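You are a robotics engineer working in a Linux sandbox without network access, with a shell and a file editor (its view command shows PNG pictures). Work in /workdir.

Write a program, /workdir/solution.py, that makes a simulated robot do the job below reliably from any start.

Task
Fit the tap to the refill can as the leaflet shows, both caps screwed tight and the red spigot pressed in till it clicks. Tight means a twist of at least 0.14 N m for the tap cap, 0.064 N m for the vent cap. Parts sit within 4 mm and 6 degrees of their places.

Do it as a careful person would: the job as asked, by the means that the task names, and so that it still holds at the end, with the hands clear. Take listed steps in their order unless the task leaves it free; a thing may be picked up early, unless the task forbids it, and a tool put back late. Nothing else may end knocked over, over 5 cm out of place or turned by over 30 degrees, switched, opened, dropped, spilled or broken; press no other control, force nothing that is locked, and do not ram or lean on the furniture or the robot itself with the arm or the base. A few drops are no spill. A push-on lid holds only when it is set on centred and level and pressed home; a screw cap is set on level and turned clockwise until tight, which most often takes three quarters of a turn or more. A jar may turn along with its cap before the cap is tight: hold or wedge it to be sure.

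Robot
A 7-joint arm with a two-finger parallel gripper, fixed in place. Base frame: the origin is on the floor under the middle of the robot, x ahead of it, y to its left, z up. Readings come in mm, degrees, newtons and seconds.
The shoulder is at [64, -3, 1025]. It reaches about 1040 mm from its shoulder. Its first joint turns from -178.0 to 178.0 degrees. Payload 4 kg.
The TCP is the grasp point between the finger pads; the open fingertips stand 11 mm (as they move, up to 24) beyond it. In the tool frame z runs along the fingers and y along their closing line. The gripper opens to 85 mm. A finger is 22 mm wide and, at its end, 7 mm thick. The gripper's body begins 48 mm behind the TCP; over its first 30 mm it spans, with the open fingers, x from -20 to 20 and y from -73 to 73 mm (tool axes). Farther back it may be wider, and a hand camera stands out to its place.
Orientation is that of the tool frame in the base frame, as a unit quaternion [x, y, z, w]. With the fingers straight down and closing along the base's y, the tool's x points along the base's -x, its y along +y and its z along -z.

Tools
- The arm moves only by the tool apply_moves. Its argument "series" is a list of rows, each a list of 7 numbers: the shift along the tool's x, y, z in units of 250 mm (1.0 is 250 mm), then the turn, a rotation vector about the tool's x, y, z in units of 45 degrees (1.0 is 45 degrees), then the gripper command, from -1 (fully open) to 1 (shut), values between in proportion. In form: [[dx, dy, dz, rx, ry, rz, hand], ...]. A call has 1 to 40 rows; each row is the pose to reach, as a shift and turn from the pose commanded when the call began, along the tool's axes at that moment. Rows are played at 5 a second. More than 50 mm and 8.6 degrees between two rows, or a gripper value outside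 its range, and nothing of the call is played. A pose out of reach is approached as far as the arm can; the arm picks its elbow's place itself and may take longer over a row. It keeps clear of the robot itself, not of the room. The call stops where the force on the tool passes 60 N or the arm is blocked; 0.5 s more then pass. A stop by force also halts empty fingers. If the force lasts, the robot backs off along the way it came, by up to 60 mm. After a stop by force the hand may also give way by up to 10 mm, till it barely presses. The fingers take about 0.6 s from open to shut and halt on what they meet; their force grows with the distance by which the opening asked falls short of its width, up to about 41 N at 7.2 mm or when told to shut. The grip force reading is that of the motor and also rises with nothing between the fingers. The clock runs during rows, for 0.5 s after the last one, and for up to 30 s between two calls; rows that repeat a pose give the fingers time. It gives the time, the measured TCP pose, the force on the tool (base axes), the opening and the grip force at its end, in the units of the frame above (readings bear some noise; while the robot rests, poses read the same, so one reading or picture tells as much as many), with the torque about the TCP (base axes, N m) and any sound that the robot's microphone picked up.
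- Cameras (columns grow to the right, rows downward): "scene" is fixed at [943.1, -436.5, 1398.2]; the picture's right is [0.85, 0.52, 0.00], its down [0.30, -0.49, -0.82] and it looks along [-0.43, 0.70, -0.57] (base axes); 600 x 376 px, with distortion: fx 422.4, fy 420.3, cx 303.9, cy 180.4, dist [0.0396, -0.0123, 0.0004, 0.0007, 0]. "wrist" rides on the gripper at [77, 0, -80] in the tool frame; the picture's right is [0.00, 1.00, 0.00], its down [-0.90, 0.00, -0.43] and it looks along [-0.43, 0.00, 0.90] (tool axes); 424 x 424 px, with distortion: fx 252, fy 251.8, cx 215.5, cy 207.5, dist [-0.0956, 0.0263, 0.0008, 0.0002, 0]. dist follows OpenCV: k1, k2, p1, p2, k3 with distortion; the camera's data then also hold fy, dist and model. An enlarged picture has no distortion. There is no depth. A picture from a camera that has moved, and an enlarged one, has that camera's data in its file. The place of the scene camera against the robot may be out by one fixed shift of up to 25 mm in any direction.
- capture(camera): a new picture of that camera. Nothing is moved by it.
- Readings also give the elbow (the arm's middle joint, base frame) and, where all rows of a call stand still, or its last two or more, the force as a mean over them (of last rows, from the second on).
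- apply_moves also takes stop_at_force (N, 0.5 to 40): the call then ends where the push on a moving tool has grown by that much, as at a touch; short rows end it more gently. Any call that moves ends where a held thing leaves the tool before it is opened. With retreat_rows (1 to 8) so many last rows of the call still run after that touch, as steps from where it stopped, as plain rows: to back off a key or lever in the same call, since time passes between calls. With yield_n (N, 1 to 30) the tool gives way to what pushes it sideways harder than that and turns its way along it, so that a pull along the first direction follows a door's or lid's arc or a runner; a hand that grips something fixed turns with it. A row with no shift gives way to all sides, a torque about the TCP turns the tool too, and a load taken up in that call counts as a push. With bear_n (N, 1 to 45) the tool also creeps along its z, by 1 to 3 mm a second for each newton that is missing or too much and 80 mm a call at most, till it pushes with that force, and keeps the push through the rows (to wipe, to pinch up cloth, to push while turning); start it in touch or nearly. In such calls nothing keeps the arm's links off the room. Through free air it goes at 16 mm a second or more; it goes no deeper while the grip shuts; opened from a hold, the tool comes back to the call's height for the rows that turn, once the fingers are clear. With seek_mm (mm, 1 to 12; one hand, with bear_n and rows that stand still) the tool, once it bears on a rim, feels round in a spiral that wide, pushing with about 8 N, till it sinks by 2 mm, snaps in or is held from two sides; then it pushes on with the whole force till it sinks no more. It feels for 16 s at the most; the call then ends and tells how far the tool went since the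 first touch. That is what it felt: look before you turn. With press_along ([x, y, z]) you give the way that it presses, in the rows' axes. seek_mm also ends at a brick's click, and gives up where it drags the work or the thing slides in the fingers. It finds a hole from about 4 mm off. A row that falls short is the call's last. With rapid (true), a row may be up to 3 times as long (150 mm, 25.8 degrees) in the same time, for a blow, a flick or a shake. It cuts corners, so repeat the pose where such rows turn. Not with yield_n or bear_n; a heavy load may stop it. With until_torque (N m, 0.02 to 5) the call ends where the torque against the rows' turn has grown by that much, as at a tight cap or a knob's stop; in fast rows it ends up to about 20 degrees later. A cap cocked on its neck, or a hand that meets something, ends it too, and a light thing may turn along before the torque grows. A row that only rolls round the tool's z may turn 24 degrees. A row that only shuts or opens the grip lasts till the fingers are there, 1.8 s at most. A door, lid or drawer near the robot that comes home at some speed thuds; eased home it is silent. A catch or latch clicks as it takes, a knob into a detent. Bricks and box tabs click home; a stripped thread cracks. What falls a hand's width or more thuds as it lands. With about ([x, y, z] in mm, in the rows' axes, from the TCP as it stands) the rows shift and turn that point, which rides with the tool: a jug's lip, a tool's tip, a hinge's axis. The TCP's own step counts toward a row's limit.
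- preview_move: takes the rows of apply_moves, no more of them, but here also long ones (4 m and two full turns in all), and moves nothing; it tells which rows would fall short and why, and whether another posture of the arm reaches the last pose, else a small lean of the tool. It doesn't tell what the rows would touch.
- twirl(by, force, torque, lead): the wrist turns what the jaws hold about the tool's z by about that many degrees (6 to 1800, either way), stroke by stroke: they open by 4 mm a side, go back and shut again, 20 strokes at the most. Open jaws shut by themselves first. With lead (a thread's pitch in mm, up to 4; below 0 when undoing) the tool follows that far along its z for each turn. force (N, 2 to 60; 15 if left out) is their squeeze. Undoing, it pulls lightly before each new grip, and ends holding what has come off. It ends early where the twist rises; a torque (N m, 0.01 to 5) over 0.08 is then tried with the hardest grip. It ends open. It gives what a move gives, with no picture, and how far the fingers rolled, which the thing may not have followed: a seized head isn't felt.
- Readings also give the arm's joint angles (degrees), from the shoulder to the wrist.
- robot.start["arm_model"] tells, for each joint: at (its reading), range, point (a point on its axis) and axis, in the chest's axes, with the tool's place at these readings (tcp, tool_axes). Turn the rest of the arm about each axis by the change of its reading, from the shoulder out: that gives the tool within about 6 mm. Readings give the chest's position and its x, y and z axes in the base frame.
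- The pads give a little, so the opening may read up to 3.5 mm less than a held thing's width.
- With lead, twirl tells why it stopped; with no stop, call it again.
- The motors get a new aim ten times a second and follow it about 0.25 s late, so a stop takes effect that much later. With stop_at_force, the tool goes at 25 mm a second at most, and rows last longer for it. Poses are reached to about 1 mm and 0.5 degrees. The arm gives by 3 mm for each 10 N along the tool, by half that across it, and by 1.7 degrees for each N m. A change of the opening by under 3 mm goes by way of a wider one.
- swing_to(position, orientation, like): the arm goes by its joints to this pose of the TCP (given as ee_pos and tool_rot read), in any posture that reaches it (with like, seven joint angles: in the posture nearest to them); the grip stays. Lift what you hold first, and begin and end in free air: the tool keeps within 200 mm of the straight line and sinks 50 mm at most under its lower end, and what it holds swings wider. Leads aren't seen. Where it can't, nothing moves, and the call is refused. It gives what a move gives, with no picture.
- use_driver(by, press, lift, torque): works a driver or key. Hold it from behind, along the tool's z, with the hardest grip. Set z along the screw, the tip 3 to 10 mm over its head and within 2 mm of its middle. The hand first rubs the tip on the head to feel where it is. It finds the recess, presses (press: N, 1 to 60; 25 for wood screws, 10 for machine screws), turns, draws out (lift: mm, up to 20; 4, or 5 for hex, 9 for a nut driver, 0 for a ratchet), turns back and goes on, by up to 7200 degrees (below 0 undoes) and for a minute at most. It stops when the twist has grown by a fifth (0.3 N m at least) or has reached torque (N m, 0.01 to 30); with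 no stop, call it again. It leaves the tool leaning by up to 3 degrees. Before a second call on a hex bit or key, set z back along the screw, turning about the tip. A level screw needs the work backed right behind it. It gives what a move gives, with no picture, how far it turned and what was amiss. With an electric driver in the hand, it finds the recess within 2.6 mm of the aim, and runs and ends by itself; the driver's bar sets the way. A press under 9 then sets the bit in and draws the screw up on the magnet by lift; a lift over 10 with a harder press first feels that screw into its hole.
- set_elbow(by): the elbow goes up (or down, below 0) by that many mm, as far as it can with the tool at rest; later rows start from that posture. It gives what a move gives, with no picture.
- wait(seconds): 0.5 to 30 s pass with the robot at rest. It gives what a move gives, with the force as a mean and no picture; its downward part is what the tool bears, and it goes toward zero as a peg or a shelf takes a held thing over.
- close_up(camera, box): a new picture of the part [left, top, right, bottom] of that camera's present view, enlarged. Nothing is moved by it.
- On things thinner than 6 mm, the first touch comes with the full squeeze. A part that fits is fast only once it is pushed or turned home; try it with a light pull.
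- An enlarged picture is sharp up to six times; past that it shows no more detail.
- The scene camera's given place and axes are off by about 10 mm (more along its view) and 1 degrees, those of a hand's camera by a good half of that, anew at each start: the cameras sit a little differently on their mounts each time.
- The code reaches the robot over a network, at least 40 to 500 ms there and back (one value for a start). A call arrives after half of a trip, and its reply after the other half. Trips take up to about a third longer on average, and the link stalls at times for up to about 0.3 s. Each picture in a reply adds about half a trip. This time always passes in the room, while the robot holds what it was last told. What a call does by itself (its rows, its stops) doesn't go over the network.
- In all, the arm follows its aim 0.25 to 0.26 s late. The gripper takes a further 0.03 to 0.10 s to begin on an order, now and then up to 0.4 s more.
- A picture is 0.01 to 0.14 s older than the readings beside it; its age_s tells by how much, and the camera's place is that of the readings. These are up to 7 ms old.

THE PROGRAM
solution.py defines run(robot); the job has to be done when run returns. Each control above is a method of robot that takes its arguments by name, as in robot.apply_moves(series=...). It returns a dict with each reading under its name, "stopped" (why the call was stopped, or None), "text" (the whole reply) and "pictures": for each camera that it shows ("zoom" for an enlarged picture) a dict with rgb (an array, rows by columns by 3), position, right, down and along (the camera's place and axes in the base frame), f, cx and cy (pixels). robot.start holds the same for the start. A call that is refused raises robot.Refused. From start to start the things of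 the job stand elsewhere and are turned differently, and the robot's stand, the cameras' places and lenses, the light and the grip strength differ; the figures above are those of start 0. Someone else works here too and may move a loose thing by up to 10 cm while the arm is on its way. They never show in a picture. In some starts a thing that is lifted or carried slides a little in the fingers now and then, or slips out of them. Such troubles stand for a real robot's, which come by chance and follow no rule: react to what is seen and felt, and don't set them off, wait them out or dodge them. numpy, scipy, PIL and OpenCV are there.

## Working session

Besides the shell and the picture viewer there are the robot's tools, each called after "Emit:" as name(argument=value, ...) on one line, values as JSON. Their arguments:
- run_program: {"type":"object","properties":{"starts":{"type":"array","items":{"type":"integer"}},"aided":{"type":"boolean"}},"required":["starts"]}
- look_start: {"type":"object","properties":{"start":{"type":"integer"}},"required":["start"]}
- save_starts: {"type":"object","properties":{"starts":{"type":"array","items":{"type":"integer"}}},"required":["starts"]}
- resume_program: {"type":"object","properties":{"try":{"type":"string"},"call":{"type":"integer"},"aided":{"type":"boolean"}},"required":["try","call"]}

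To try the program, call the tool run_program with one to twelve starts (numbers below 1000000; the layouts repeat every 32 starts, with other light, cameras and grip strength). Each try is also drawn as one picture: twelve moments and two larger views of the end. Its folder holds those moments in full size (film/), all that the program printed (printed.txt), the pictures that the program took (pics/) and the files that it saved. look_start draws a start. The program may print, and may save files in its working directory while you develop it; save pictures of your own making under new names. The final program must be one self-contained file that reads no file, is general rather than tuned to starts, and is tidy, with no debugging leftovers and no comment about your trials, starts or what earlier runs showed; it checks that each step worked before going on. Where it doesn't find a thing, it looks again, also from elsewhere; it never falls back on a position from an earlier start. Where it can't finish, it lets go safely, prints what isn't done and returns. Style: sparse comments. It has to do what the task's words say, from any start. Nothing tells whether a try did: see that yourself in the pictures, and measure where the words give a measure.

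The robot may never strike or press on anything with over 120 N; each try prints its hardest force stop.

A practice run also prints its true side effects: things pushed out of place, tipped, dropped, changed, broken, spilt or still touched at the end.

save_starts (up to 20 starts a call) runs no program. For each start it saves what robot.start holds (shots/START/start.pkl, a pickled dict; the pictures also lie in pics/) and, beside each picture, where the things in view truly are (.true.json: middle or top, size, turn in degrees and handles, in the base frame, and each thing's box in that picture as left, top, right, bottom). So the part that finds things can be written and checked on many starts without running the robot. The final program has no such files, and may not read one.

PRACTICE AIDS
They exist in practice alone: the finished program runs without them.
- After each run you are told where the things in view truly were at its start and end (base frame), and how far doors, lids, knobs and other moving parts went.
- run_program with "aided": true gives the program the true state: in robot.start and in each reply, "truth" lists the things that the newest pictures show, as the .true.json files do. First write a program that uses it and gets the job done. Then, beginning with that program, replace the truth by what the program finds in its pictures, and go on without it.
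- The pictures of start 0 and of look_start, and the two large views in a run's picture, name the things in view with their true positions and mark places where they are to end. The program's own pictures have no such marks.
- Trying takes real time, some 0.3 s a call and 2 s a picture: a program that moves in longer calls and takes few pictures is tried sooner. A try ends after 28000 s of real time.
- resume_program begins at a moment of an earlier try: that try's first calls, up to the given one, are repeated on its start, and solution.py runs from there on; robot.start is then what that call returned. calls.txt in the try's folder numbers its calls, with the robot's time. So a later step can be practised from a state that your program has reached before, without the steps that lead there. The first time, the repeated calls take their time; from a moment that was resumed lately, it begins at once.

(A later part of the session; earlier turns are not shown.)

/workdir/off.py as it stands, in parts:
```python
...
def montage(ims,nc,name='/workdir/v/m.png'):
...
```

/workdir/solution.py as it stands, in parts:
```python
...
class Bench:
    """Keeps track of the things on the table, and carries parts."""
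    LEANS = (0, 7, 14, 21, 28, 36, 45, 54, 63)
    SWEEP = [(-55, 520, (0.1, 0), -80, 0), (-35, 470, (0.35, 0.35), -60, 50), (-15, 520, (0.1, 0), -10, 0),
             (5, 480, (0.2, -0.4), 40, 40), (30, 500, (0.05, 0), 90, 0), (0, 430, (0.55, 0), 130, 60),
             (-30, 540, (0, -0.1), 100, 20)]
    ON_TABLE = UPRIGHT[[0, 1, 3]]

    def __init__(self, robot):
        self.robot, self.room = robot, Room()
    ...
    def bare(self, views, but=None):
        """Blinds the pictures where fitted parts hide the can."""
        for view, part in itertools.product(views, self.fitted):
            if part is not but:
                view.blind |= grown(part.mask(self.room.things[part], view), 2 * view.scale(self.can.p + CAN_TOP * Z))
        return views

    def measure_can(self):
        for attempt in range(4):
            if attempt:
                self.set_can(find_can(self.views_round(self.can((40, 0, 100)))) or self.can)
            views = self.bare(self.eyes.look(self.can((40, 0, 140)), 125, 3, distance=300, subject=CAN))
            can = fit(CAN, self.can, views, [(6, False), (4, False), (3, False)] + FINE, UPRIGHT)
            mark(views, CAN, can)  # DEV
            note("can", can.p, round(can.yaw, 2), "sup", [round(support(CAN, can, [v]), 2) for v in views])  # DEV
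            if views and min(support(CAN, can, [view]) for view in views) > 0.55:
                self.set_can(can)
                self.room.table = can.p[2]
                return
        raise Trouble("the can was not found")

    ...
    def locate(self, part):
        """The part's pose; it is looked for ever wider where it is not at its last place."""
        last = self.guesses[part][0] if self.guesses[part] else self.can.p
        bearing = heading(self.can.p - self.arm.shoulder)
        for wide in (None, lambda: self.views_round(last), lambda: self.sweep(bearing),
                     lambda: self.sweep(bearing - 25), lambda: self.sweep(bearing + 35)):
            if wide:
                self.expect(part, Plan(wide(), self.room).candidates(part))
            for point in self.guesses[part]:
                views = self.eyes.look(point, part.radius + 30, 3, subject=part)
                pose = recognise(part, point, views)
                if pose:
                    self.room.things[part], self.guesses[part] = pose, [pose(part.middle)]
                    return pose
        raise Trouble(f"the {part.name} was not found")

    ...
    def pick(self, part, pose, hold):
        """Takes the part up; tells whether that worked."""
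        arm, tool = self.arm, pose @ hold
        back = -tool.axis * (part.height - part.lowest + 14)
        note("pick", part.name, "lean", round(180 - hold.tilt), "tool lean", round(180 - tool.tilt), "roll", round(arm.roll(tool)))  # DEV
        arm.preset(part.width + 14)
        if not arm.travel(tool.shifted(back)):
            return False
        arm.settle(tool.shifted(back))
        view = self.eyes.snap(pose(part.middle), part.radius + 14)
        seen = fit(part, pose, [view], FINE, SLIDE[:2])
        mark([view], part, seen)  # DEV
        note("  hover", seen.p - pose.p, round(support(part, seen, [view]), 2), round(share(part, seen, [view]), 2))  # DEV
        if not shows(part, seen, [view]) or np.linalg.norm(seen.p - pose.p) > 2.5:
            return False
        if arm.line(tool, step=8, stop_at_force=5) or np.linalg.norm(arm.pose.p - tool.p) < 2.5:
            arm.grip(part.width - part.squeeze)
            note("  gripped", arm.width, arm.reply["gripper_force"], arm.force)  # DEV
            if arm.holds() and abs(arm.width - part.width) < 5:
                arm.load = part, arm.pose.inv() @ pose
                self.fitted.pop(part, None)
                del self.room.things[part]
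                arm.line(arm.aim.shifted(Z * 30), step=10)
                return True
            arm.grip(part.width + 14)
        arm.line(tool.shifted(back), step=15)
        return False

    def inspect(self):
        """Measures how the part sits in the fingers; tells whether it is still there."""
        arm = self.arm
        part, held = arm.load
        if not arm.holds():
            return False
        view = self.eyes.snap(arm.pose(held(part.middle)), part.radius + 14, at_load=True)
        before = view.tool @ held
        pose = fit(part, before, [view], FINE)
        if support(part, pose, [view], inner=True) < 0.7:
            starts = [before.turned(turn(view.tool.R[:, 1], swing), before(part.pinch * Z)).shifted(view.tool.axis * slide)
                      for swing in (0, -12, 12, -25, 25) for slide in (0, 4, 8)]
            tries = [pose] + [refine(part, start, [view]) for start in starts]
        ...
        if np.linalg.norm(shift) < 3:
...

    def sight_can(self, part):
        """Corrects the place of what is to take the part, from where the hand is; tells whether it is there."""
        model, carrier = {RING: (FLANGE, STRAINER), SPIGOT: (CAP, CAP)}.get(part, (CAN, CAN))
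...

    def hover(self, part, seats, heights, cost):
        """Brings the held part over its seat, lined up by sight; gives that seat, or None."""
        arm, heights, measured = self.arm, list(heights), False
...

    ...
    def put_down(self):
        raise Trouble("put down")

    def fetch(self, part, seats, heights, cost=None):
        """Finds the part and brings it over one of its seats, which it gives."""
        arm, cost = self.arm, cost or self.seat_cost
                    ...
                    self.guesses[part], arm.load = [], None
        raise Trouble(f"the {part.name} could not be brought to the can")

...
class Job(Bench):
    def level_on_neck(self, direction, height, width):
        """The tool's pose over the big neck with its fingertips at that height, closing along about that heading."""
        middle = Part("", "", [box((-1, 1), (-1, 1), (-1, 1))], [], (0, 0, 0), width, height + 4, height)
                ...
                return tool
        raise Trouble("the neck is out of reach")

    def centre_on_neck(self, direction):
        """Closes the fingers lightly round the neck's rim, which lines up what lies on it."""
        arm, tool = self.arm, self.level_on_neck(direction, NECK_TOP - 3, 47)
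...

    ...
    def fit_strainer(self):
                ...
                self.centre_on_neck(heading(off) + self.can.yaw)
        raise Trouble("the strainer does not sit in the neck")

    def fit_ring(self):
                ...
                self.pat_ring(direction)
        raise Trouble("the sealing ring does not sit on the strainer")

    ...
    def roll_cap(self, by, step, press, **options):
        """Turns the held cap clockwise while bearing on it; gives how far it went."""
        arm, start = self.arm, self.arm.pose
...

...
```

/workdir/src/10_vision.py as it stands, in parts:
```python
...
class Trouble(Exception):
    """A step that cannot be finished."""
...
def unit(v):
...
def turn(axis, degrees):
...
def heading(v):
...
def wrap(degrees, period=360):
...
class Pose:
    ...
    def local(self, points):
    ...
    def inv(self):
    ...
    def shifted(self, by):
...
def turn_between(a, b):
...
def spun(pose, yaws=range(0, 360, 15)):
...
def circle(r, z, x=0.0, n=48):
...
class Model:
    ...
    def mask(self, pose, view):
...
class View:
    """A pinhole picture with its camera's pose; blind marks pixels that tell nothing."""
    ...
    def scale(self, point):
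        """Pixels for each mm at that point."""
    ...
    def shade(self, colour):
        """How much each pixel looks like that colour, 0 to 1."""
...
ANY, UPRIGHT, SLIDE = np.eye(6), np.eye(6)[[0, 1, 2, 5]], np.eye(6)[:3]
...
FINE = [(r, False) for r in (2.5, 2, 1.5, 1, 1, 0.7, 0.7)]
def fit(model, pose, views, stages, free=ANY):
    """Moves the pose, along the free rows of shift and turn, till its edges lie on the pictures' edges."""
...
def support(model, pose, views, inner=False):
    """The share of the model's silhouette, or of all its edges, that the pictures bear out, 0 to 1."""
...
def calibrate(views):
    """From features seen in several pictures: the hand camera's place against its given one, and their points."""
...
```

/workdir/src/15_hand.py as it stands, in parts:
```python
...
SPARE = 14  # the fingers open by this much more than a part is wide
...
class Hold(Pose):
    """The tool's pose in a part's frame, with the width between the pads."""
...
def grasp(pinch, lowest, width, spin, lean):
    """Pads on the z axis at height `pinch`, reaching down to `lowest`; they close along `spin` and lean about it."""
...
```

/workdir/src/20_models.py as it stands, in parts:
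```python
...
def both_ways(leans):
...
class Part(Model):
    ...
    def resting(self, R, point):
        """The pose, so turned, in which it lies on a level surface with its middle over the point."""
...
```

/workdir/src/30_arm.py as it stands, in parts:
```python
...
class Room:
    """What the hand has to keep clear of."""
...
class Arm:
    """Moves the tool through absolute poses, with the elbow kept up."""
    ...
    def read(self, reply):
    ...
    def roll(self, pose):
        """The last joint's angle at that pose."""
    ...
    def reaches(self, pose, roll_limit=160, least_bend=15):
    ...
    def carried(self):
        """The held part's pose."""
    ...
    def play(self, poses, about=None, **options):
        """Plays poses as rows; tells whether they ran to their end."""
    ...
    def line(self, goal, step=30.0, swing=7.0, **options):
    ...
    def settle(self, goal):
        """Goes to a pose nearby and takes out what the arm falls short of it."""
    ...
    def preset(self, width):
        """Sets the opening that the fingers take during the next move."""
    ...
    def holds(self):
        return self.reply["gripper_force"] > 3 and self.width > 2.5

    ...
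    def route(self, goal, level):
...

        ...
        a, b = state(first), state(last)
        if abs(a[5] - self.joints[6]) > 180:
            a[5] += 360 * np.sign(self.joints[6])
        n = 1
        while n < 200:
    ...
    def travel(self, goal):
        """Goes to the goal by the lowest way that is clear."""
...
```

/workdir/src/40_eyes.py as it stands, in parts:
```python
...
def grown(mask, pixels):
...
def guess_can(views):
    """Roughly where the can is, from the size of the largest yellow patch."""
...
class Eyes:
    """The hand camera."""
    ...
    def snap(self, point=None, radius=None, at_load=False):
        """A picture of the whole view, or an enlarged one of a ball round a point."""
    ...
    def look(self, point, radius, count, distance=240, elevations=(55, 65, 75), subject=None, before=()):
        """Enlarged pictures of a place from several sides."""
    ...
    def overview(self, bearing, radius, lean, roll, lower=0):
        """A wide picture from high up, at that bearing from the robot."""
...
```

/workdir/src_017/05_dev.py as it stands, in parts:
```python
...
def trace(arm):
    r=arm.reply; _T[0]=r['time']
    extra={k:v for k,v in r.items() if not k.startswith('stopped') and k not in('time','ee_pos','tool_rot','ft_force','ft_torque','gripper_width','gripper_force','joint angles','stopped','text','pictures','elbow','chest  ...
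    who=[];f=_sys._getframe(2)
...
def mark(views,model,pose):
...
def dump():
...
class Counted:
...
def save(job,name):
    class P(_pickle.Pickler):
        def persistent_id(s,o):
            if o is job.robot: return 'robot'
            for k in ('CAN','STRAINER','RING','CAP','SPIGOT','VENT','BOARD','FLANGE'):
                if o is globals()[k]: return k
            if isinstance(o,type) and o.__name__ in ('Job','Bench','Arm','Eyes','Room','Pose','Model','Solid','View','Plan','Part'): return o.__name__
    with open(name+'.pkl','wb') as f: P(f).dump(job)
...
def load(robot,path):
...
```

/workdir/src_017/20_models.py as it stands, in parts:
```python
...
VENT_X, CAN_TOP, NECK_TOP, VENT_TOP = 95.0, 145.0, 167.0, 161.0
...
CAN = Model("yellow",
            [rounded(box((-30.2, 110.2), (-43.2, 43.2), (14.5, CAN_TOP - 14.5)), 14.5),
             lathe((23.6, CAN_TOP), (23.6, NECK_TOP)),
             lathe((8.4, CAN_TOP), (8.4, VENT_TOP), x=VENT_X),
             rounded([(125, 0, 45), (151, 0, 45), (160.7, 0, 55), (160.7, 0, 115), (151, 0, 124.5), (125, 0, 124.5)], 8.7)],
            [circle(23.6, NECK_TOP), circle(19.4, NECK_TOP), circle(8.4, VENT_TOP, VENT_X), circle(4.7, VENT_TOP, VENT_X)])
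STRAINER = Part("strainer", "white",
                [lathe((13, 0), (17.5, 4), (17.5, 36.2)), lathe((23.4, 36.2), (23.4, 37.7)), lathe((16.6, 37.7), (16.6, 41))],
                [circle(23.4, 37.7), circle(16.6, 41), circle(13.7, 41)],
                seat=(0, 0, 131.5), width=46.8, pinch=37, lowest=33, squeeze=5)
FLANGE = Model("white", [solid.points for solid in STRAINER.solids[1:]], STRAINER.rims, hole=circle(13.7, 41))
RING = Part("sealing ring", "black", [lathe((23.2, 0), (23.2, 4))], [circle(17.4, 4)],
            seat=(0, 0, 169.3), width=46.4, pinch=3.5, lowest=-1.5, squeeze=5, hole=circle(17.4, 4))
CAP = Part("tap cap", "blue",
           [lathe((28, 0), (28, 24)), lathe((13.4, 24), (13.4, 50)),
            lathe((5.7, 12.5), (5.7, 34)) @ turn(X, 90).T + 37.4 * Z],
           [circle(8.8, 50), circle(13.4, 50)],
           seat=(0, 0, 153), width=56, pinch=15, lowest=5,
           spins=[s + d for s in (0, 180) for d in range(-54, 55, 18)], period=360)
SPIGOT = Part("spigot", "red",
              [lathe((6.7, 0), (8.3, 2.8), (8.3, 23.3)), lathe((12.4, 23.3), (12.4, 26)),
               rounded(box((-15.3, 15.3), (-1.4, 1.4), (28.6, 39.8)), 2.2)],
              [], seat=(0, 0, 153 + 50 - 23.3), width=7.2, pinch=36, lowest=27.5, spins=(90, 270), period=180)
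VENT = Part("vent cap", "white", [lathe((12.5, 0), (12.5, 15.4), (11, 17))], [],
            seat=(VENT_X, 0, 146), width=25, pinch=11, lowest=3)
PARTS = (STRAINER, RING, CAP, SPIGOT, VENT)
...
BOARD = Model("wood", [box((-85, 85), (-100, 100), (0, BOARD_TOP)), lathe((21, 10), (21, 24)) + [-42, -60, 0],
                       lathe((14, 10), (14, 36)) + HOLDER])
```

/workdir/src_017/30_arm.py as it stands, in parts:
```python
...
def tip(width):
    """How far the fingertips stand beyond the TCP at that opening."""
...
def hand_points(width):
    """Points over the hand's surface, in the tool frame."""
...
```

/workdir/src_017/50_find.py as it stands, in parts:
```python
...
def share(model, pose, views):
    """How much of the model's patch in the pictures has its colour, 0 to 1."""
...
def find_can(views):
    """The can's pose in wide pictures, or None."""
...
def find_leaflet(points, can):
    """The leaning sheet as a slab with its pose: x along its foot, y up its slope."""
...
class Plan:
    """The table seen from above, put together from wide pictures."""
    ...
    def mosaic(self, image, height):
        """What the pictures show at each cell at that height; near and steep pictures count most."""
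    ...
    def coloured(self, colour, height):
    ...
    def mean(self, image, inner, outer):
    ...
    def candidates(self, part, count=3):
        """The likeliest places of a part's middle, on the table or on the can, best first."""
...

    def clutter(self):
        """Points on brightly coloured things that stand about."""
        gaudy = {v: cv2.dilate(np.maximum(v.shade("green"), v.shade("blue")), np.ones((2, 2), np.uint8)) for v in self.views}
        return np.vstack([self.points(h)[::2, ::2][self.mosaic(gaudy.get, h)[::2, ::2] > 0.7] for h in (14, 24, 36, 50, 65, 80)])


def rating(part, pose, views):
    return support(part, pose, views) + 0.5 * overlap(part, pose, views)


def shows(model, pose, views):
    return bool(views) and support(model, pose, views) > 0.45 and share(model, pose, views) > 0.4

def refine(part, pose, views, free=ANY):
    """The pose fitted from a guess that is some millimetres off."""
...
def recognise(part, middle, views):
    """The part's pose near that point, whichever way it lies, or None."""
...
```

```bash
cd /workdir && python3 - <<'E'
s=open('/workdir/src/30_arm.py').read()
s=s.replace('''        if abs(a[5] - self.joints[6]) > 180:
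            a[5] += 360 * np.sign(self.joints[6])
''','''        for s, roll in ((a, self.joints[6]), (b, self.roll(goal))):
            s[5] = roll + wrap(s[5] - roll)
''')
open('/workdir/src/30_arm.py','w').write(s)
s=open('/workdir/src/50_find.py').read()
a=s.index("    def clutter(self)");b=s.index("def rating(")
s=s[:a]+'''    def clutter(self):
        """Points on brightly coloured things that stand about."""
        gaudy = {v: cv2.dilate(np.maximum(v.shade("green"), v.shade("blue")), np.ones((2, 2), np.uint8)) for v in self.views}
        return np.vstack([self.points(h)[::2, ::2][self.mosaic(gaudy.get, h)[::2, ::2] > 0.7] for h in (14, 24, 36, 50, 65, 80)])

    def spots(self):
        """Points with bare table all round them."""
        wood = self.coloured("wood", 0) * (1 - self.coloured("yellow", 0))
        return self.points(0)[::8, ::8][self.mean(wood, 0, 50)[::8, ::8] > 0.93]


'''+s[b:]
open('/workdir/src/50_find.py','w').write(s)
E
cat > src/60_job.py <<'E'


# ---------------------------------------------------------------- finding and handling the parts

class Bench:
    """Keeps track of the things on the table, and carries parts."""
    SWEEP = [(-55, 520, (0.1, 0), -80, 0), (-35, 470, (0.35, 0.35), -60, 50), (-15, 520, (0.1, 0), -10, 0),
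             (5, 480, (0.2, -0.4), 40, 40), (30, 500, (0.05, 0), 90, 0), (0, 430, (0.55, 0), 130, 60),
             (-30, 540, (0, -0.1), 100, 20)]
    ON_TABLE = UPRIGHT[[0, 1, 3]]

    def __init__(self, robot):
        self.robot, self.room = robot, Room()
        self.arm = Arm(robot, self.room)
        self.eyes = Eyes(robot, self.arm, self.room)
        self.guesses, self.last_seen, self.fitted, self.spots = {}, {}, {}, []

    @property
    def can(self):
        return self.room.things[CAN]

    def set_can(self, pose):
        self.room.things[CAN] = pose
        self.room.things.update({part: pose @ place for part, place in self.fitted.items()})

    def set_fitted(self, part, pose):
        self.fitted[part] = self.can.inv() @ pose
        self.room.things[part] = pose

    def sweep(self, bearing):
        return [self.eyes.overview(bearing + aside, *rest) for aside, *rest in self.SWEEP]

    def survey(self):
        """Calibrates the hand camera and maps the table."""
        rough = guess_can([View(self.robot.start["pictures"]["scene"])])
        bearings = ([] if rough is None else [heading(rough - self.arm.shoulder)]) + [0, 60, -60, 115, -115]
        for bearing in bearings:
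            views = self.sweep(bearing)
            mount, points = calibrate(views)
            if mount:
                self.eyes.mount = mount
                for view in views:
                    view.pose = view.given @ mount
                can = find_can(views)
                if can:
                    break
        else:
            raise Trouble("the can was not found")
        room = self.room
        self.set_can(can)
        room.table = can.p[2]
        leaflet = find_leaflet(points, can)
        if leaflet:
            room.things[leaflet[0]] = leaflet[1]
        plan = Plan(views, room)
        board = plan.board()
        if board:
            room.things[BOARD] = board
        for part in PARTS:
            self.expect(part, plan.candidates(part))
        clutter = plan.clutter()
        clutter = clutter[room.gap(clutter[:, None], table=False) > 30]
        room.clutter = cKDTree(clutter) if len(clutter) else None
        self.spots = plan.spots()
        self.measure_can()

    def expect(self, part, points):
        self.guesses[part] = points
        if points:
            self.room.things[part] = Pose([*points[0][:2], max(self.room.table + 5, points[0][2] - 36)])
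            self.last_seen[part] = points[0]

    def bare(self, views):
        """Blinds the pictures where fitted parts hide the can."""
        for view, part in itertools.product(views, self.fitted):
            view.blind |= grown(part.crown.mask(self.room.things[part], view), 2 * view.scale(self.can.p + CAN_TOP * Z))
        return views

    def measure_can(self):
        for attempt in range(4):
            if attempt:
                self.set_can(find_can(self.views_round(self.can((40, 0, 100)))) or self.can)
            views = self.bare(self.eyes.look(self.can((40, 0, 140)), 125, 3, distance=300, subject=CAN))
            can = refine(CAN, self.can, views, UPRIGHT)
            mark(views, CAN, can)  # DEV
            note("can", can.p, round(can.yaw, 2), "sup", [round(support(CAN, can, [v]), 2) for v in views])  # DEV
            if views and min(support(CAN, can, [view]) for view in views) > 0.55:
                self.set_can(can)
                self.room.table = can.p[2]
                return
        raise Trouble("the can was not found")

    def views_round(self, point):
        return self.eyes.look(point, None, 3, distance=400, elevations=(60, 70, 80), subject=CAN)

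    def locate(self, part):
        """The part's pose; it is looked for ever wider where it is not at its last place."""
        last = self.last_seen.get(part, self.can.p)
        bearing = heading(self.can.p - self.arm.shoulder)
        for wide in (None, lambda: self.views_round(last), lambda: self.sweep(bearing),
                     lambda: self.sweep(bearing - 25), lambda: self.sweep(bearing + 35)):
            if wide:
                self.expect(part, Plan(wide(), self.room).candidates(part))
            for point in self.guesses[part]:
                views = self.eyes.look(point, part.radius + 30, 3, subject=part)
                pose = recognise(part, point, views)
                if pose:
                    self.expect(part, [pose(part.middle)])
                    self.room.things[part] = pose
                    return pose
        raise Trouble(f"the {part.name} was not found")

    def examine(self, part, pose):
        """The place of a part on the can, measured from three sides, or None where it isn't there."""
        model = part.crown
        views = self.eyes.look(pose(model.middle), model.radius + 16, 3, distance=210, elevations=(45, 55, 65), subject=part)

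        def merit(p):
            return support(model, p, views) + share(model, p, views)

        best = max((fit(model, pose, views, stages + FINE) for stages in ([], [(4, True), (3, True), (2, True)])), key=merit)
        if support(model, best, views) < 0.6:
            best = max([best] + [refine(model, pose.shifted(Z * up), views) for up in (0, 6, 12)], key=merit)
        mark(views, model, best)  # DEV
        note("examine", part.name, self.can.local(best.p), "tilt", round(best.tilt, 1), "yaw", round(wrap(best.yaw - self.can.yaw), 1), round(support(model, best, views), 2), round(share(model, best, views), 2))  # DEV
        if not shows(model, best, views):
            self.fitted.pop(part, None)
            return None
        self.set_fitted(part, best)
        return self.fitted[part]

    def clearance(self, tool, width, without, back):
        """The hand's distance from the room there and on its way in; -inf where it is out of reach."""
        poses = [tool.shifted(back * t) for t in (0, 0.3, 0.6, 1)]
        if not (self.arm.reaches(poses[0]) and self.arm.reaches(poses[-1])):
            return -np.inf
        closed, opened = hand_points(round(width)), hand_points(round(width + SPARE))
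        points = np.vstack([tool(closed)] + [pose(opened) for pose in poses])
        margin = np.clip((tip(width) - closed[:, 2] - 5) / 5, 0, 12)
        return (self.room.gap(points[:, None], without) - np.tile(margin, 5)).min()

    def pick_cost(self, part, pose, hold):
        """How awkward that hold is on the table; inf where the hand cannot be there."""
        tool = pose @ hold
        gap = self.clearance(tool, hold.width, [part, STRAINER, *NECKS] if part in self.fitted else [part], -tool.axis * 50)
        if tool.axis[2] > -0.3 or gap < -0.5:
            return np.inf
        return (180 - tool.tilt) / 14 + max(0, 6 - gap) ** 2 / 8 + abs(self.arm.roll(tool) - self.arm.joints[6]) / 200

    def seat_cost(self, part, hold, seat):
        """How awkward it is to hold the part at that place on the can; inf where the hand cannot be there."""
        tool = self.can @ seat @ hold
        gap = self.clearance(tool, hold.width, [part, STRAINER, RING, *NECKS], Z * 50)
        if gap < 1.5:
            return np.inf
        return hold.lean / 14 + max(0, 15 - gap) / 5 + abs(self.arm.roll(tool) - self.arm.joints[6]) / 200

    def best_seat(self, part, hold, seats):
        """The least cost, and its seat, among seats that each have a cost of their own."""
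        def cost(seat):
            total = seats[seat] + self.seat_cost(part, hold, seat)
            if total < np.inf and isinstance(part, Cap):
                total += 2 * (self.seat_cost(part, hold, spun(seat, [-60])[0]) == np.inf)
            return total

        return min(((cost(seat), seat) for seat in seats), key=lambda pair: pair[0])

    def choose_hold(self, part, pose, seats):
        """The best hold that leads to a seat, else the one that suits laying the part down anew; and which it is."""
        options = [(extra + self.pick_cost(part, pose, hold), hold) for hold, extra in part.holds.items()
                   if (pose.R @ hold.axis)[2] < -0.3]
        options = sorted((pair for pair in options if pair[0] < np.inf), key=lambda pair: pair[0] + pair[1].lean / 14)
        best = np.inf, None
        for cost, hold in options[:80]:
            if cost + hold.lean / 14 < best[0] and hold.lean <= 90:
                total = cost + self.best_seat(part, hold, seats)[0]
                best = (total, hold) if total < best[0] else best
        note("  holds", len(options), round(best[0], 1))  # DEV
        if best[1]:
            return best[1], True
        return min(options, key=lambda pair: pair[0] + pair[1].lean / 7, default=(0, None))[1], False

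    def pick(self, part, pose, hold):
        """Takes the part up; tells whether that worked."""
        arm, tool = self.arm, pose @ hold
        depth = (tool.local(pose(part.points))[:, 2]).min()
        back = tool.shifted(-tool.axis * (tip(hold.width) - depth + 14))
        model = part.crown if self.fitted.pop(part, None) else part
        note("pick", part.name, "lean", round(hold.lean), "w", hold.width, "tool lean", round(180 - tool.tilt), "roll", round(arm.roll(tool)))  # DEV
        arm.preset(hold.width + SPARE)
        if not arm.travel(back):
            return False
        arm.settle(back)
        view = self.eyes.snap(pose(model.middle), model.radius + 14)
        seen = fit(model, pose, [view], FINE, SLIDE[:2])
        mark([view], model, seen)  # DEV
        note("  hover", seen.p - pose.p, round(support(model, seen, [view]), 2), round(share(model, seen, [view]), 2))  # DEV
        if not shows(model, seen, [view]) or np.linalg.norm(seen.p - pose.p) > 2.5:
            return False
        if arm.line(tool, step=8, stop_at_force=5) or np.linalg.norm(arm.pose.p - tool.p) < 2.5:
            arm.grip(hold.width - part.squeeze)
            note("  gripped", arm.width, arm.reply["gripper_force"], arm.force)  # DEV
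            if arm.holds() and -11 < arm.width - hold.width < 6:
                arm.load, self.taken_from = (part, arm.pose.inv() @ pose), arm.pose
                del self.room.things[part]
                if arm.line(arm.aim.shifted(Z * 45), step=9, stop_at_force=9) or not arm.holds():
                    return True
                self.room.things[part], arm.load = pose, None
            arm.grip(hold.width + SPARE)
        arm.line(back, step=15)
        return False

    def inspect(self):
        """Measures how the part sits in the fingers; tells whether it is still there."""
        arm = self.arm
        part, held = arm.load
        if not arm.holds():
            return False
        view = self.eyes.snap(arm.pose(held(part.middle)), part.radius + 14, at_load=True)
        before = view.tool @ held
        pose = fit(part, before, [view], FINE)
        if support(part, pose, [view], inner=True) < 0.7:
            pinch = view.tool(Z * (tip(arm.width) - 6))
            starts = [before.turned(turn(view.tool.R[:, 1], swing), pinch).shifted(view.tool.axis * slide)
                      for swing in (0, -12, 12, -25, 25) for slide in (0, 4, 8)]
            starts += spun(before, (-40, -20, 20, 40) if part.period else ())
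            tries = [pose] + [refine(part, start, [view]) for start in starts]
            pose = max(tries, key=lambda p: support(part, p, [view], inner=True) + share(part, p, [view]))
        shift, sight = pose(part.middle) - before(part.middle), unit(pose(part.middle) - view.pose.p)
        if np.linalg.norm(shift) < 3:
            pose = pose.shifted(-sight * 0.5 * (shift @ view.tool.axis) / (sight @ view.tool.axis))
        now = view.tool.inv() @ pose
        mark([view], part, pose)  # DEV
        note("  in hand", now(part.middle) - held(part.middle), Rot.from_matrix(now.R @ held.R.T).as_rotvec(degrees=True), round(support(part, pose, [view]), 2), round(support(part, pose, [view], True), 2), round(share(part, pose, [view]), 2), arm.width)  # DEV
        if shows(part, pose, [view]):
            arm.load = part, now
        return True

    def sight_can(self, part):
        """Corrects the place of what is to take the part, from where the hand is; tells whether it is there."""
        carrier = {RING: STRAINER, SPIGOT: CAP}.get(part, CAN)
        pose = self.room.things[carrier]
        if carrier is CAN:
            model, views = CAN, self.bare([self.eyes.snap()])
            seen = refine(CAN, pose, views, self.ON_TABLE)
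        else:
            model = carrier.crown
            views = [self.eyes.snap(pose(model.middle), model.radius + 15)]
            seen = fit(model, pose, views, [(3, False)] + FINE, SLIDE[:2])
        mark(views, model, seen)  # DEV
        note("  target", seen.p - pose.p, round(seen.yaw - pose.yaw, 2), round(support(model, seen, views), 2), round(share(model, seen, views), 2))  # DEV
        if not shows(model, seen, views) or np.linalg.norm(seen.p - pose.p) > 4:
            return False
        self.set_can(seen @ pose.inv() @ self.can)
        return True

    def hover(self, part, seats, heights):
        """Brings the held part over its seat, lined up by sight; gives that seat, or None."""
        arm, heights, measured = self.arm, list(heights), False
        seat = None
        for _ in range(10):
            if seat is None or self.seat_cost(part, arm.hold, seat) == np.inf:
                cost, seat = self.best_seat(part, arm.hold, seats)
                if cost == np.inf:
                    return None
            goal = (self.can @ seat @ arm.hold).shifted(Z * heights[0])
            if np.linalg.norm(goal.p[:2] - arm.aim.p[:2]) > 25 or turn_between(goal, arm.aim) > 18:
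                arm.travel(goal)
            if not arm.holds():
                return None
            arm.settle(goal)
            if not self.inspect():
                return None
            if not self.sight_can(part) and not measured:
                self.measure_can()
                measured, seat = True, None
                continue
            error = (self.can @ seat).inv() @ arm.carried
            if np.linalg.norm(error.p[:2]) < 1.6 and error.tilt < 2.5:
                if len(heights) == 1:
                    return seat
                heights.pop(0)
        return None

    def lower(self, pose, force=4, beyond=3):
        """Lets the held part down to that pose; tells whether it touched."""
        arm = self.arm
        goal = Pose(pose.p - arm.aim.R @ arm.load[1].p, arm.aim.R)
        arm.line(Pose([*goal.p[:2], arm.aim.p[2] - 2], goal.R))
        free = arm.line(goal.shifted(-beyond * Z), step=2.5, stop_at_force=force)
        note("  lowered", (pose.inv() @ arm.carried).p, round((pose.inv() @ arm.carried).tilt, 1), arm.force, free)  # DEV
        return not free

    def release(self, rise=30):
        arm = self.arm
        part, pose = arm.load[0], arm.carried
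        self.expect(part, [pose(part.middle)])
        self.room.things[part] = pose
        arm.grip(min(max(arm.width, part.squeeze) + SPARE + 1, 85))
        arm.load = None
        arm.line(arm.aim.shifted(Z * rise), step=15)

    def rests(self):
        """Poses in which the held part can be laid on the table, the most upright first."""
        part, hold = self.arm.load[0], self.arm.hold
        across = unit(hold.R[:, 1] * [1, 1, 0])
        lying = min(range(76, 91), key=lambda tilt: part.resting(turn(Y, tilt), 0 * Z)(part.middle)[2])
        spots = np.array([[*spot[:2], self.room.table] for spot in self.spots]).reshape(-1, 3)
        spots = spots[self.room.gap(spots[:, None] + circle(part.radius, 8, n=12), table=False) > 12]
        spots = sorted(spots, key=lambda spot: abs(np.linalg.norm((spot - self.arm.shoulder)[:2]) - 560))
        for tilt in both_ways((0, lying, 180)):
            R = turn(across, tilt)
            if (R @ hold.axis)[2] < -0.3:
                follow = min(part.holds, key=lambda h: (R @ h.axis)[2] + abs(h.lean - 45) / 20 + abs(h.R[:, 1] @ R[2]))
                options = []
                for spot, yaw in itertools.product(spots[:60:2], range(0, 360, 30)):
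                    pose = part.resting(turn(Z, yaw) @ R, spot)
                    cost = self.pick_cost(part, pose, hold)
                    if cost < np.inf and abs(tilt) == lying:
                        cost += min(20, *(self.pick_cost(part, pose, h) for h in (follow, flipped(follow))))
                    options.append((cost + len(options) / 200, pose))
                yield from (pose for cost, pose in sorted(options, key=lambda pair: pair[0])[:36:12] if cost < np.inf)

    def put_down(self):
        """Lays the held part on the table, else where it came from."""
        arm = self.arm
        part = arm.load[0]
        for pose in itertools.chain(self.rests(), [self.taken_from @ arm.load[1]]):
            note("put down", pose.p, round(pose.tilt), "tool lean", round(180 - (pose @ arm.hold).tilt))  # DEV
            above = (pose @ arm.hold).shifted(Z * 25)
            arm.travel(above)
            if not self.inspect():
                return self.lost()
            arm.settle((pose @ arm.hold).shifted(Z * 25))
            if self.lower(pose, force=3, beyond=5):
                break
            arm.line(above)
        self.release(part.height + 15)

    def lost(self):
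        """Notes that the part has left the fingers."""
        arm = self.arm
        part = arm.load[0]
        self.guesses[part], self.last_seen[part] = [], np.r_[arm.carried.p[:2], self.room.table + 40]
        arm.load = None
        arm.preset(60)

    def fetch(self, part, seats, heights):
        """Finds the part and brings it over one of its seats, which it gives."""
        arm = self.arm
        for _ in range(10):
            pose = self.room.things[part] if part in self.fitted else self.locate(part)
            if not part.period:
                pose = Pose(pose.p, turn(Z, heading(pose.axis)) @ turn(Y, pose.tilt))
            hold, direct = self.choose_hold(part, pose, seats)
            if hold is None:
                raise Trouble(f"the {part.name} lies where the hand cannot take it")
            if self.pick(part, pose, hold):
                seat = self.inspect() and direct and self.hover(part, seats, heights)
                if seat:
                    return seat
                self.put_down() if arm.holds() else self.lost()
        raise Trouble(f"the {part.name} could not be brought to the can")
E
cat >> src/15_hand.py <<'E'


def flipped(hold):
    """The same hold with the camera on the other side."""
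    return Hold(hold.p, hold.R @ turn(Z, 180), hold.width)
E
cat > src/70_fit.py <<'E'


# ---------------------------------------------------------------- the job

def seats_at(pose, yaws=None):
    """A seat in all its turns, each with its cost; those other than the wanted yaws cost more."""
    return {seat: 0 if yaws is None or round(seat.yaw) % 360 in yaws else 8 for seat in spun(pose)}


class Job(Bench):
    def over_neck(self, direction, height, width):
        """The tool's pose over the big neck with its fingertips at that height, closing along about that heading."""
        for lean, aside, half in itertools.product(both_ways(SLIGHT), (0, 20, -20, 45, -45, 90), (0, 180)):
            tool = Pose(self.can.p) @ grasp(height + 4, height, width, direction + aside + half, lean)
            if self.clearance(tool, 50, [*NECKS, *self.fitted], Z * 40) > 2:
                return tool
        raise Trouble("the neck is out of reach")

    def centre_on_neck(self, direction):
        """Closes the fingers lightly round the neck's rim, which lines up what lies on it."""
        arm, tool = self.arm, self.over_neck(direction, NECK_TOP - 3, 47)
        arm.preset(62)
        arm.travel(tool.shifted(Z * 25))
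        arm.settle(tool.shifted(Z * 25))
        if arm.line(tool, step=5, stop_at_force=4):
            arm.grip(44)
            note("  centred", arm.width, arm.force)  # DEV
            arm.grip(62)
        arm.line(tool.shifted(Z * 25), step=15)

    def pat_ring(self, direction):
        arm, tool = self.arm, self.over_neck(direction, RING.seat.p[2] + RING.height, 36)
        arm.preset(36)
        arm.travel(tool.shifted(Z * 12))
        arm.line(tool.shifted(-3 * Z), step=2, stop_at_force=5)
        note("  patted", arm.pose.p - tool.p, arm.force)  # DEV
        arm.line(tool.shifted(Z * 25), step=15)

    def fit_strainer(self):
        for _ in range(4):
            self.lower(self.can @ self.fetch(STRAINER, seats_at(STRAINER.seat), [46]))
            self.release()
            for tries in range(3):
                place = self.examine(STRAINER, self.can @ STRAINER.seat)
                if place is None or place.tilt > 3 or abs(place.p[2] - STRAINER.seat.p[2]) > 1.5:
                    break
                off = place(FLANGE.middle)[:2]
                if np.linalg.norm(off) < (1.0, 1.2, 2.5)[tries]:
                    return
                self.centre_on_neck(heading(off) + self.can.yaw)
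        raise Trouble("the strainer does not sit in the neck")

    def fit_ring(self):
        for _ in range(4):
            collar = self.fitted[STRAINER](Z * STRAINER.height) * [1, 1, 0]
            seat = self.fetch(RING, seats_at(RING.seat.shifted(collar)), [12])
            self.lower(self.can @ seat)
            self.release()
            for tries in range(4):
                place = self.examine(RING, self.can @ seat)
                if place and place.tilt < 2 and place.p[2] < RING.seat.p[2] + 0.9 and np.linalg.norm(place.p[:2]) < 3:
                    return
                if place is None or tries == 3 or np.linalg.norm(place.p[:2]) > 6:
                    break
                direction = heading(self.can.R @ place.axis)
                self.centre_on_neck(direction)
                self.pat_ring(direction)
        raise Trouble("the sealing ring does not sit on the strainer")

    def on_neck(self, cap):
        """The held cap's place on the can, as the hand tells it."""
        place = self.can.inv() @ self.arm.carried
        return Pose([*cap.seat.p[:2], place.p[2]], turn(Z, place.yaw))

    def free_turn(self, cap):
        """How far the hand can turn the held cap clockwise."""
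        if not (self.arm.load and self.arm.holds()) or self.arm.hold.lean > 40:
            return 0
        place, hold = self.can.inv() @ self.arm.carried, self.arm.hold
        return next((by - 5 for by in range(5, 330, 5)
                     if self.seat_cost(cap, hold, place.turned(turn(Z, -by))) == np.inf), 325)

    def twist(self):
        """The torque that the hand puts on the held cap, clockwise."""
        arm = self.arm
        return arm.torque[2] + np.cross(arm.pose.p - arm.carried.p, arm.force)[2] / 1000

    def roll_cap(self, by, step, press, **options):
        """Turns the held cap clockwise while bearing on it; gives how far it went."""
        arm, start = self.arm, self.arm.pose
        n = int(np.ceil(by / step))
        for first in range(0, n, 38):
            axis = (arm.aim @ arm.load[1]).p
            steps = np.arange(1, min(n - first, 38) + 1) * by / n
            poses = [arm.aim.turned(turn(Z, -a), axis) for a in (*steps, steps[-1])]
            if not arm.play(poses, bear_n=press, press_along=(-Z @ arm.aim.R).tolist(), **options):
                break
        went = (heading(start.R[:, 1]) - heading(arm.pose.R[:, 1]) + 15) % 360 - 15
        note("  rolled", round(went), "of", round(by), (self.can.inv() @ arm.carried).p, "yaw", round((self.can.inv() @ arm.carried).yaw), "T", round(self.twist(), 2), arm.force, arm.width, "J", arm.joints[[2, 6]], "STOP" if arm.stopped else "")  # DEV
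        return went

    def let_go(self, cap):
        if self.arm.load:
            place = self.on_neck(cap)
            self.release(cap.height + 8)
            self.set_fitted(cap, self.can @ place.shifted(Z * max(0, cap.seat.p[2] - place.p[2])))

    def turning_hold(self, cap, place):
        """The hold from which the hand can turn the cap farthest, or None."""
        best, grip = (0, None), cap.grips[0]
        for lean in both_ways(SLIGHT):
            holds = [grasp(grip.pinch, grip.lowest, cap.hold(grip, 0, 0).width, spin, lean) for spin in range(0, 360, 6)]
            fits = [self.seat_cost(cap, hold, place) < np.inf for hold in holds]
            for k, hold in enumerate(holds):
                run = 6 * next((n for n in range(50) if not fits[k - n]), 50) - 6
                merit = run * (1 - abs(lean) / 60)
                if merit > best[0] and cap.hold(grip, 6 * k, lean):
                    best = merit, hold
            if best[0] > 90:
                break
        return best[1]

    def regrip(self, cap):
        """Lets go of a cap on its neck and takes it anew; tells whether that worked."""
        arm = self.arm
        self.let_go(cap)
        for attempt in range(2):
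            if attempt:
                self.measure_can()
                if not self.examine(cap, self.room.things[cap]):
                    return False
            place = self.fitted[cap]
            if np.linalg.norm((place.p - cap.seat.p)[:2]) > 5 or place.tilt > 15:
                return False
            place = Pose([*cap.seat.p[:2], place.p[2]], turn(Z, place.yaw))
            hold = self.turning_hold(cap, place)
            if hold is None:
                raise Trouble(f"the hand cannot turn the {cap.name}")
            above = (self.can @ place @ hold).shifted(Z * (cap.height + 8))
            arm.preset(hold.width + SPARE)
            arm.travel(above)
            arm.settle(above)
            if not self.sight_can(cap):
                continue
            view = self.eyes.snap((self.can @ place)(cap.middle), cap.radius + 14)
            seen = refine(cap, self.can @ place, [view], UPRIGHT[[2, 3]])
            mark([view], cap, seen)  # DEV
            note("  regrip lean", round(hold.lean), self.can.local(seen.p) - place.p, round(wrap(seen.yaw - self.can.yaw - place.yaw), 1), round(support(cap, seen, [view]), 2), round(share(cap, seen, [view]), 2))  # DEV
            if not shows(cap, seen, [view]):
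                if attempt == 0:
                    continue
                seen = self.can @ place
            tool = Pose(seen.p, self.can.R @ place.R) @ hold
            arm.settle(Pose([*tool.p[:2], arm.aim.p[2] - 3], tool.R))
            if arm.line(tool, step=8, stop_at_force=6) or arm.pose.p[2] - tool.p[2] < 3:
                arm.grip(0)
                del self.fitted[cap], self.room.things[cap]
                arm.load = cap, arm.pose.inv() @ seen
                return arm.holds()
            arm.line(above, step=15)
        return False

    def can_turned(self, cap):
        """How far the can has turned along since it was last sighted."""
        before = self.can.yaw
        self.sight_can(cap)
        return wrap(before - self.can.yaw)

    def tighten(self, cap):
        """Turns on in small steps, holding the can down through the cap, till the twist is well over tight."""
        press, twists = 18 if cap is CAP else 8, []
        for step in range(1, 37):
            if self.free_turn(cap) < 5 and not self.regrip(cap):
                return False
            self.roll_cap(3 if cap is CAP else 2, 1.5, press)
            twists.append(self.twist())
            if len(twists) > 1 and min(twists[-2:]) > (2.7 if cap is CAP else 2.2) * cap.tight:
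                return True
            if step % 4 == 0:
                if self.can_turned(cap) > 4:
                    if np.median(twists[-4:]) > 2 * cap.tight:
                        return True
                    press = min(press + 8, 34)
                elif max(twists[-4:]) < 0.7 * cap.tight:
                    return False
        return False

    def drive(self, cap):
        """Screws on a cap that stands on its neck; tells whether it came tight."""
        arm, turned, stalls = self.arm, 0, 0
        while turned < 360 * cap.thread / cap.PITCH + 540 and stalls < 5:
            if self.free_turn(cap) < 10 and not self.regrip(cap):
                return False
            left = 360 * (self.on_neck(cap).p[2] - cap.seat.p[2] - 1) / cap.PITCH
            went = self.roll_cap(max(min(self.free_turn(cap), max(left, 36)), 5), 4, 8 if left > 36 else 12,
                                 until_torque=cap.tight + 0.07)
            turned += went
            height = self.on_neck(cap).p[2] - cap.seat.p[2]
            if not arm.holds() or turned > 450 and height > cap.thread - 1.5:
                return False
            if arm.stopped or left <= 36 and self.can_turned(cap) > 4:
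                stalls += 1
                if height < 3 and self.tighten(cap):
                    note("TURNED", turned)  # DEV
                    return True
                self.let_go(cap)
            elif went < 3:
                stalls += 1
                self.let_go(cap)
        return False

    def screw(self, cap, yaws, heights):
        place = None
        for _ in range(4):
            if place is None or place.tilt > 4 or place.p[2] > cap.seat.p[2] + cap.thread - 1.5:
                seat = self.fetch(cap, seats_at(cap.seat.shifted(Z * cap.thread), yaws), heights)
                save(self, "held" + cap.name[:3])  # DEV
                self.lower(self.can @ seat, beyond=5)
                self.arm.grip(0)
            tight = self.drive(cap)
            self.let_go(cap)
            self.measure_can()
            place = self.examine(cap, self.room.things[cap])
            if tight and place and place.tilt < 4 and np.linalg.norm(place.p - cap.seat.p) < 2:
                return
        raise Trouble(f"the {cap.name} does not come tight")

    def fit_cap(self):
        # The thread takes two turns and a twelfth, which leaves the spout on the label's side.
        self.screw(CAP, [30], [20])

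    def fit_vent(self):
        self.screw(VENT, None, [80, 16])

    def clicked(self):
        return "click" in self.arm.heard or "snap" in self.arm.heard

    def fit_spigot(self):
        arm = self.arm
        for tries in range(5):
            home = Pose(self.fitted[CAP](SPIGOT.seat.p - CAP.seat.p))
            seats = seats_at(home, (0, 180))
            seat = self.fetch(SPIGOT, seats, [32])
            save(self, "spigot")  # DEV
            arm.heard, fast = "", False
            if seats[seat] and tries == 0:
                # Its wing points the wrong way: it is stood loosely in the bore and taken again.
                self.lower((self.can @ seat).shifted(Z * 9), beyond=0)
            else:
                self.lower(self.can @ seat)
                for force in (15, 25, 35):
                    if arm.holds() and not fast:
                        arm.play([arm.aim] * 6, bear_n=force, press_along=(-Z @ arm.aim.R).tolist())
                        note("  press", force, self.can.local(arm.carried.p) - seat.p, arm.force, arm.heard)  # DEV
                        fast = self.clicked()
                if arm.holds() and not fast:
                    fast = not arm.line(arm.aim.shifted(Z * 14), step=1, stop_at_force=38)
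            self.release()
            place = self.examine(SPIGOT, self.can @ seat)
            if fast and place and place.tilt < 4 and np.linalg.norm(place.p - home.p) < 2:
                return
        raise Trouble("the spigot does not click in")

    def withdraw(self):
        """Lets go of what is held and takes the hand clear."""
        arm = self.arm
        if arm.load and arm.holds():
            part = arm.load[0]
            off = self.can.local(arm.carried.p) - part.seat.p
            self.release(60) if np.linalg.norm(off[:2]) < 4 and off[2] < 12 else self.put_down()
        arm.load = None
        arm.preset(85)
        arm.travel(self.home)
E
cat > src/90_run.py <<'E'


def run(robot):
    robot = Counted(robot)  # DEV
    job = Job(robot)
    steps = [("finding the can and the parts", job.survey), ("the strainer in the neck", job.fit_strainer),
             ("the sealing ring on the strainer", job.fit_ring), ("the tap cap screwed tight", job.fit_cap),
             ("the spigot pressed in", job.fit_spigot), ("the vent cap screwed tight", job.fit_vent)]
    try:
        while steps:
            save(job, steps[0][1].__name__)  # DEV
            steps[0][1]()
            steps.pop(0)
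        print("The tap is fitted.")
    except (Trouble, robot.Refused) as trouble:
        print(f"Stopped: {trouble}. Not done: {'; '.join(name for name, _ in steps)}.")
    finally:  # DEV
        dump()  # DEV
    try:
        job.withdraw()
    except robot.Refused as refusal:
        print(f"The hand could not be taken clear: {refusal}")
E
python3 - <<'E'
s=open('/workdir/src/60_job.py').read()
s=s.replace('''        self.guesses, self.last_seen, self.fitted, self.spots = {}, {}, {}, []
''','''        self.guesses, self.last_seen, self.fitted, self.spots = {}, {}, {}, []
        self.home = self.taken_from = self.arm.pose
''')
open('/workdir/src/60_job.py','w').write(s)
s=open('/workdir/src/05_dev.py').read()
s=s.replace("'BOARD','FLANGE')","'BOARD','FLANGE','HEAD')").replace("'Plan','Part')","'Plan','Part','Hold','Cap')")
open('/workdir/src/05_dev.py','w').write(s)
E
cat > t4.py <<'E'
# offline planner test on survey views + truth
exec(open('/workdir/off.py').read())
import time
class Fake:
    def __init__(s,st): s.start=pickle.load(open(f'/workdir/shots/{st}/start.pkl','rb'))
trace=lambda a:None
ims=[];jobs={}
for st in (0,1,2,6,7,9,11,12,15):
    note=lambda *a:None
    vs=views(f'6:{st}');job=Job(Fake(st));job.sweep=lambda b:vs;job.measure_can=lambda:None
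    job.survey();del job.sweep,job.measure_can;jobs[st]=job
    pl=Plan(vs,job.room)
    rgb=np.dstack([pl.mosaic(lambda v:v.smooth[...,k],0) for k in range(3)]).astype(np.uint8)
    if job.room.clutter:
      for p in job.room.clutter.data:
        j,i=((p[:2]-pl.xy[0,0])/2.5).round().astype(int);rgb[i,j]=(255,0,255-3*(p[2]-740).clip(0,80))
    for p in job.spots:
        j,i=((p[:2]-pl.xy[0,0])/2.5).round().astype(int);rgb[i-1:i+2,j-1:j+2]=(0,255,0)
    ims.append(rgb[20:400,170:550])
    job.robot.n=0;save(job,f'/tmp/job{st}')
montage(ims,5)
E
./build.sh && time python3 t4.py
```

```text
real	1m39.722s
user	1m47.793s
sys	0m12.256s
```

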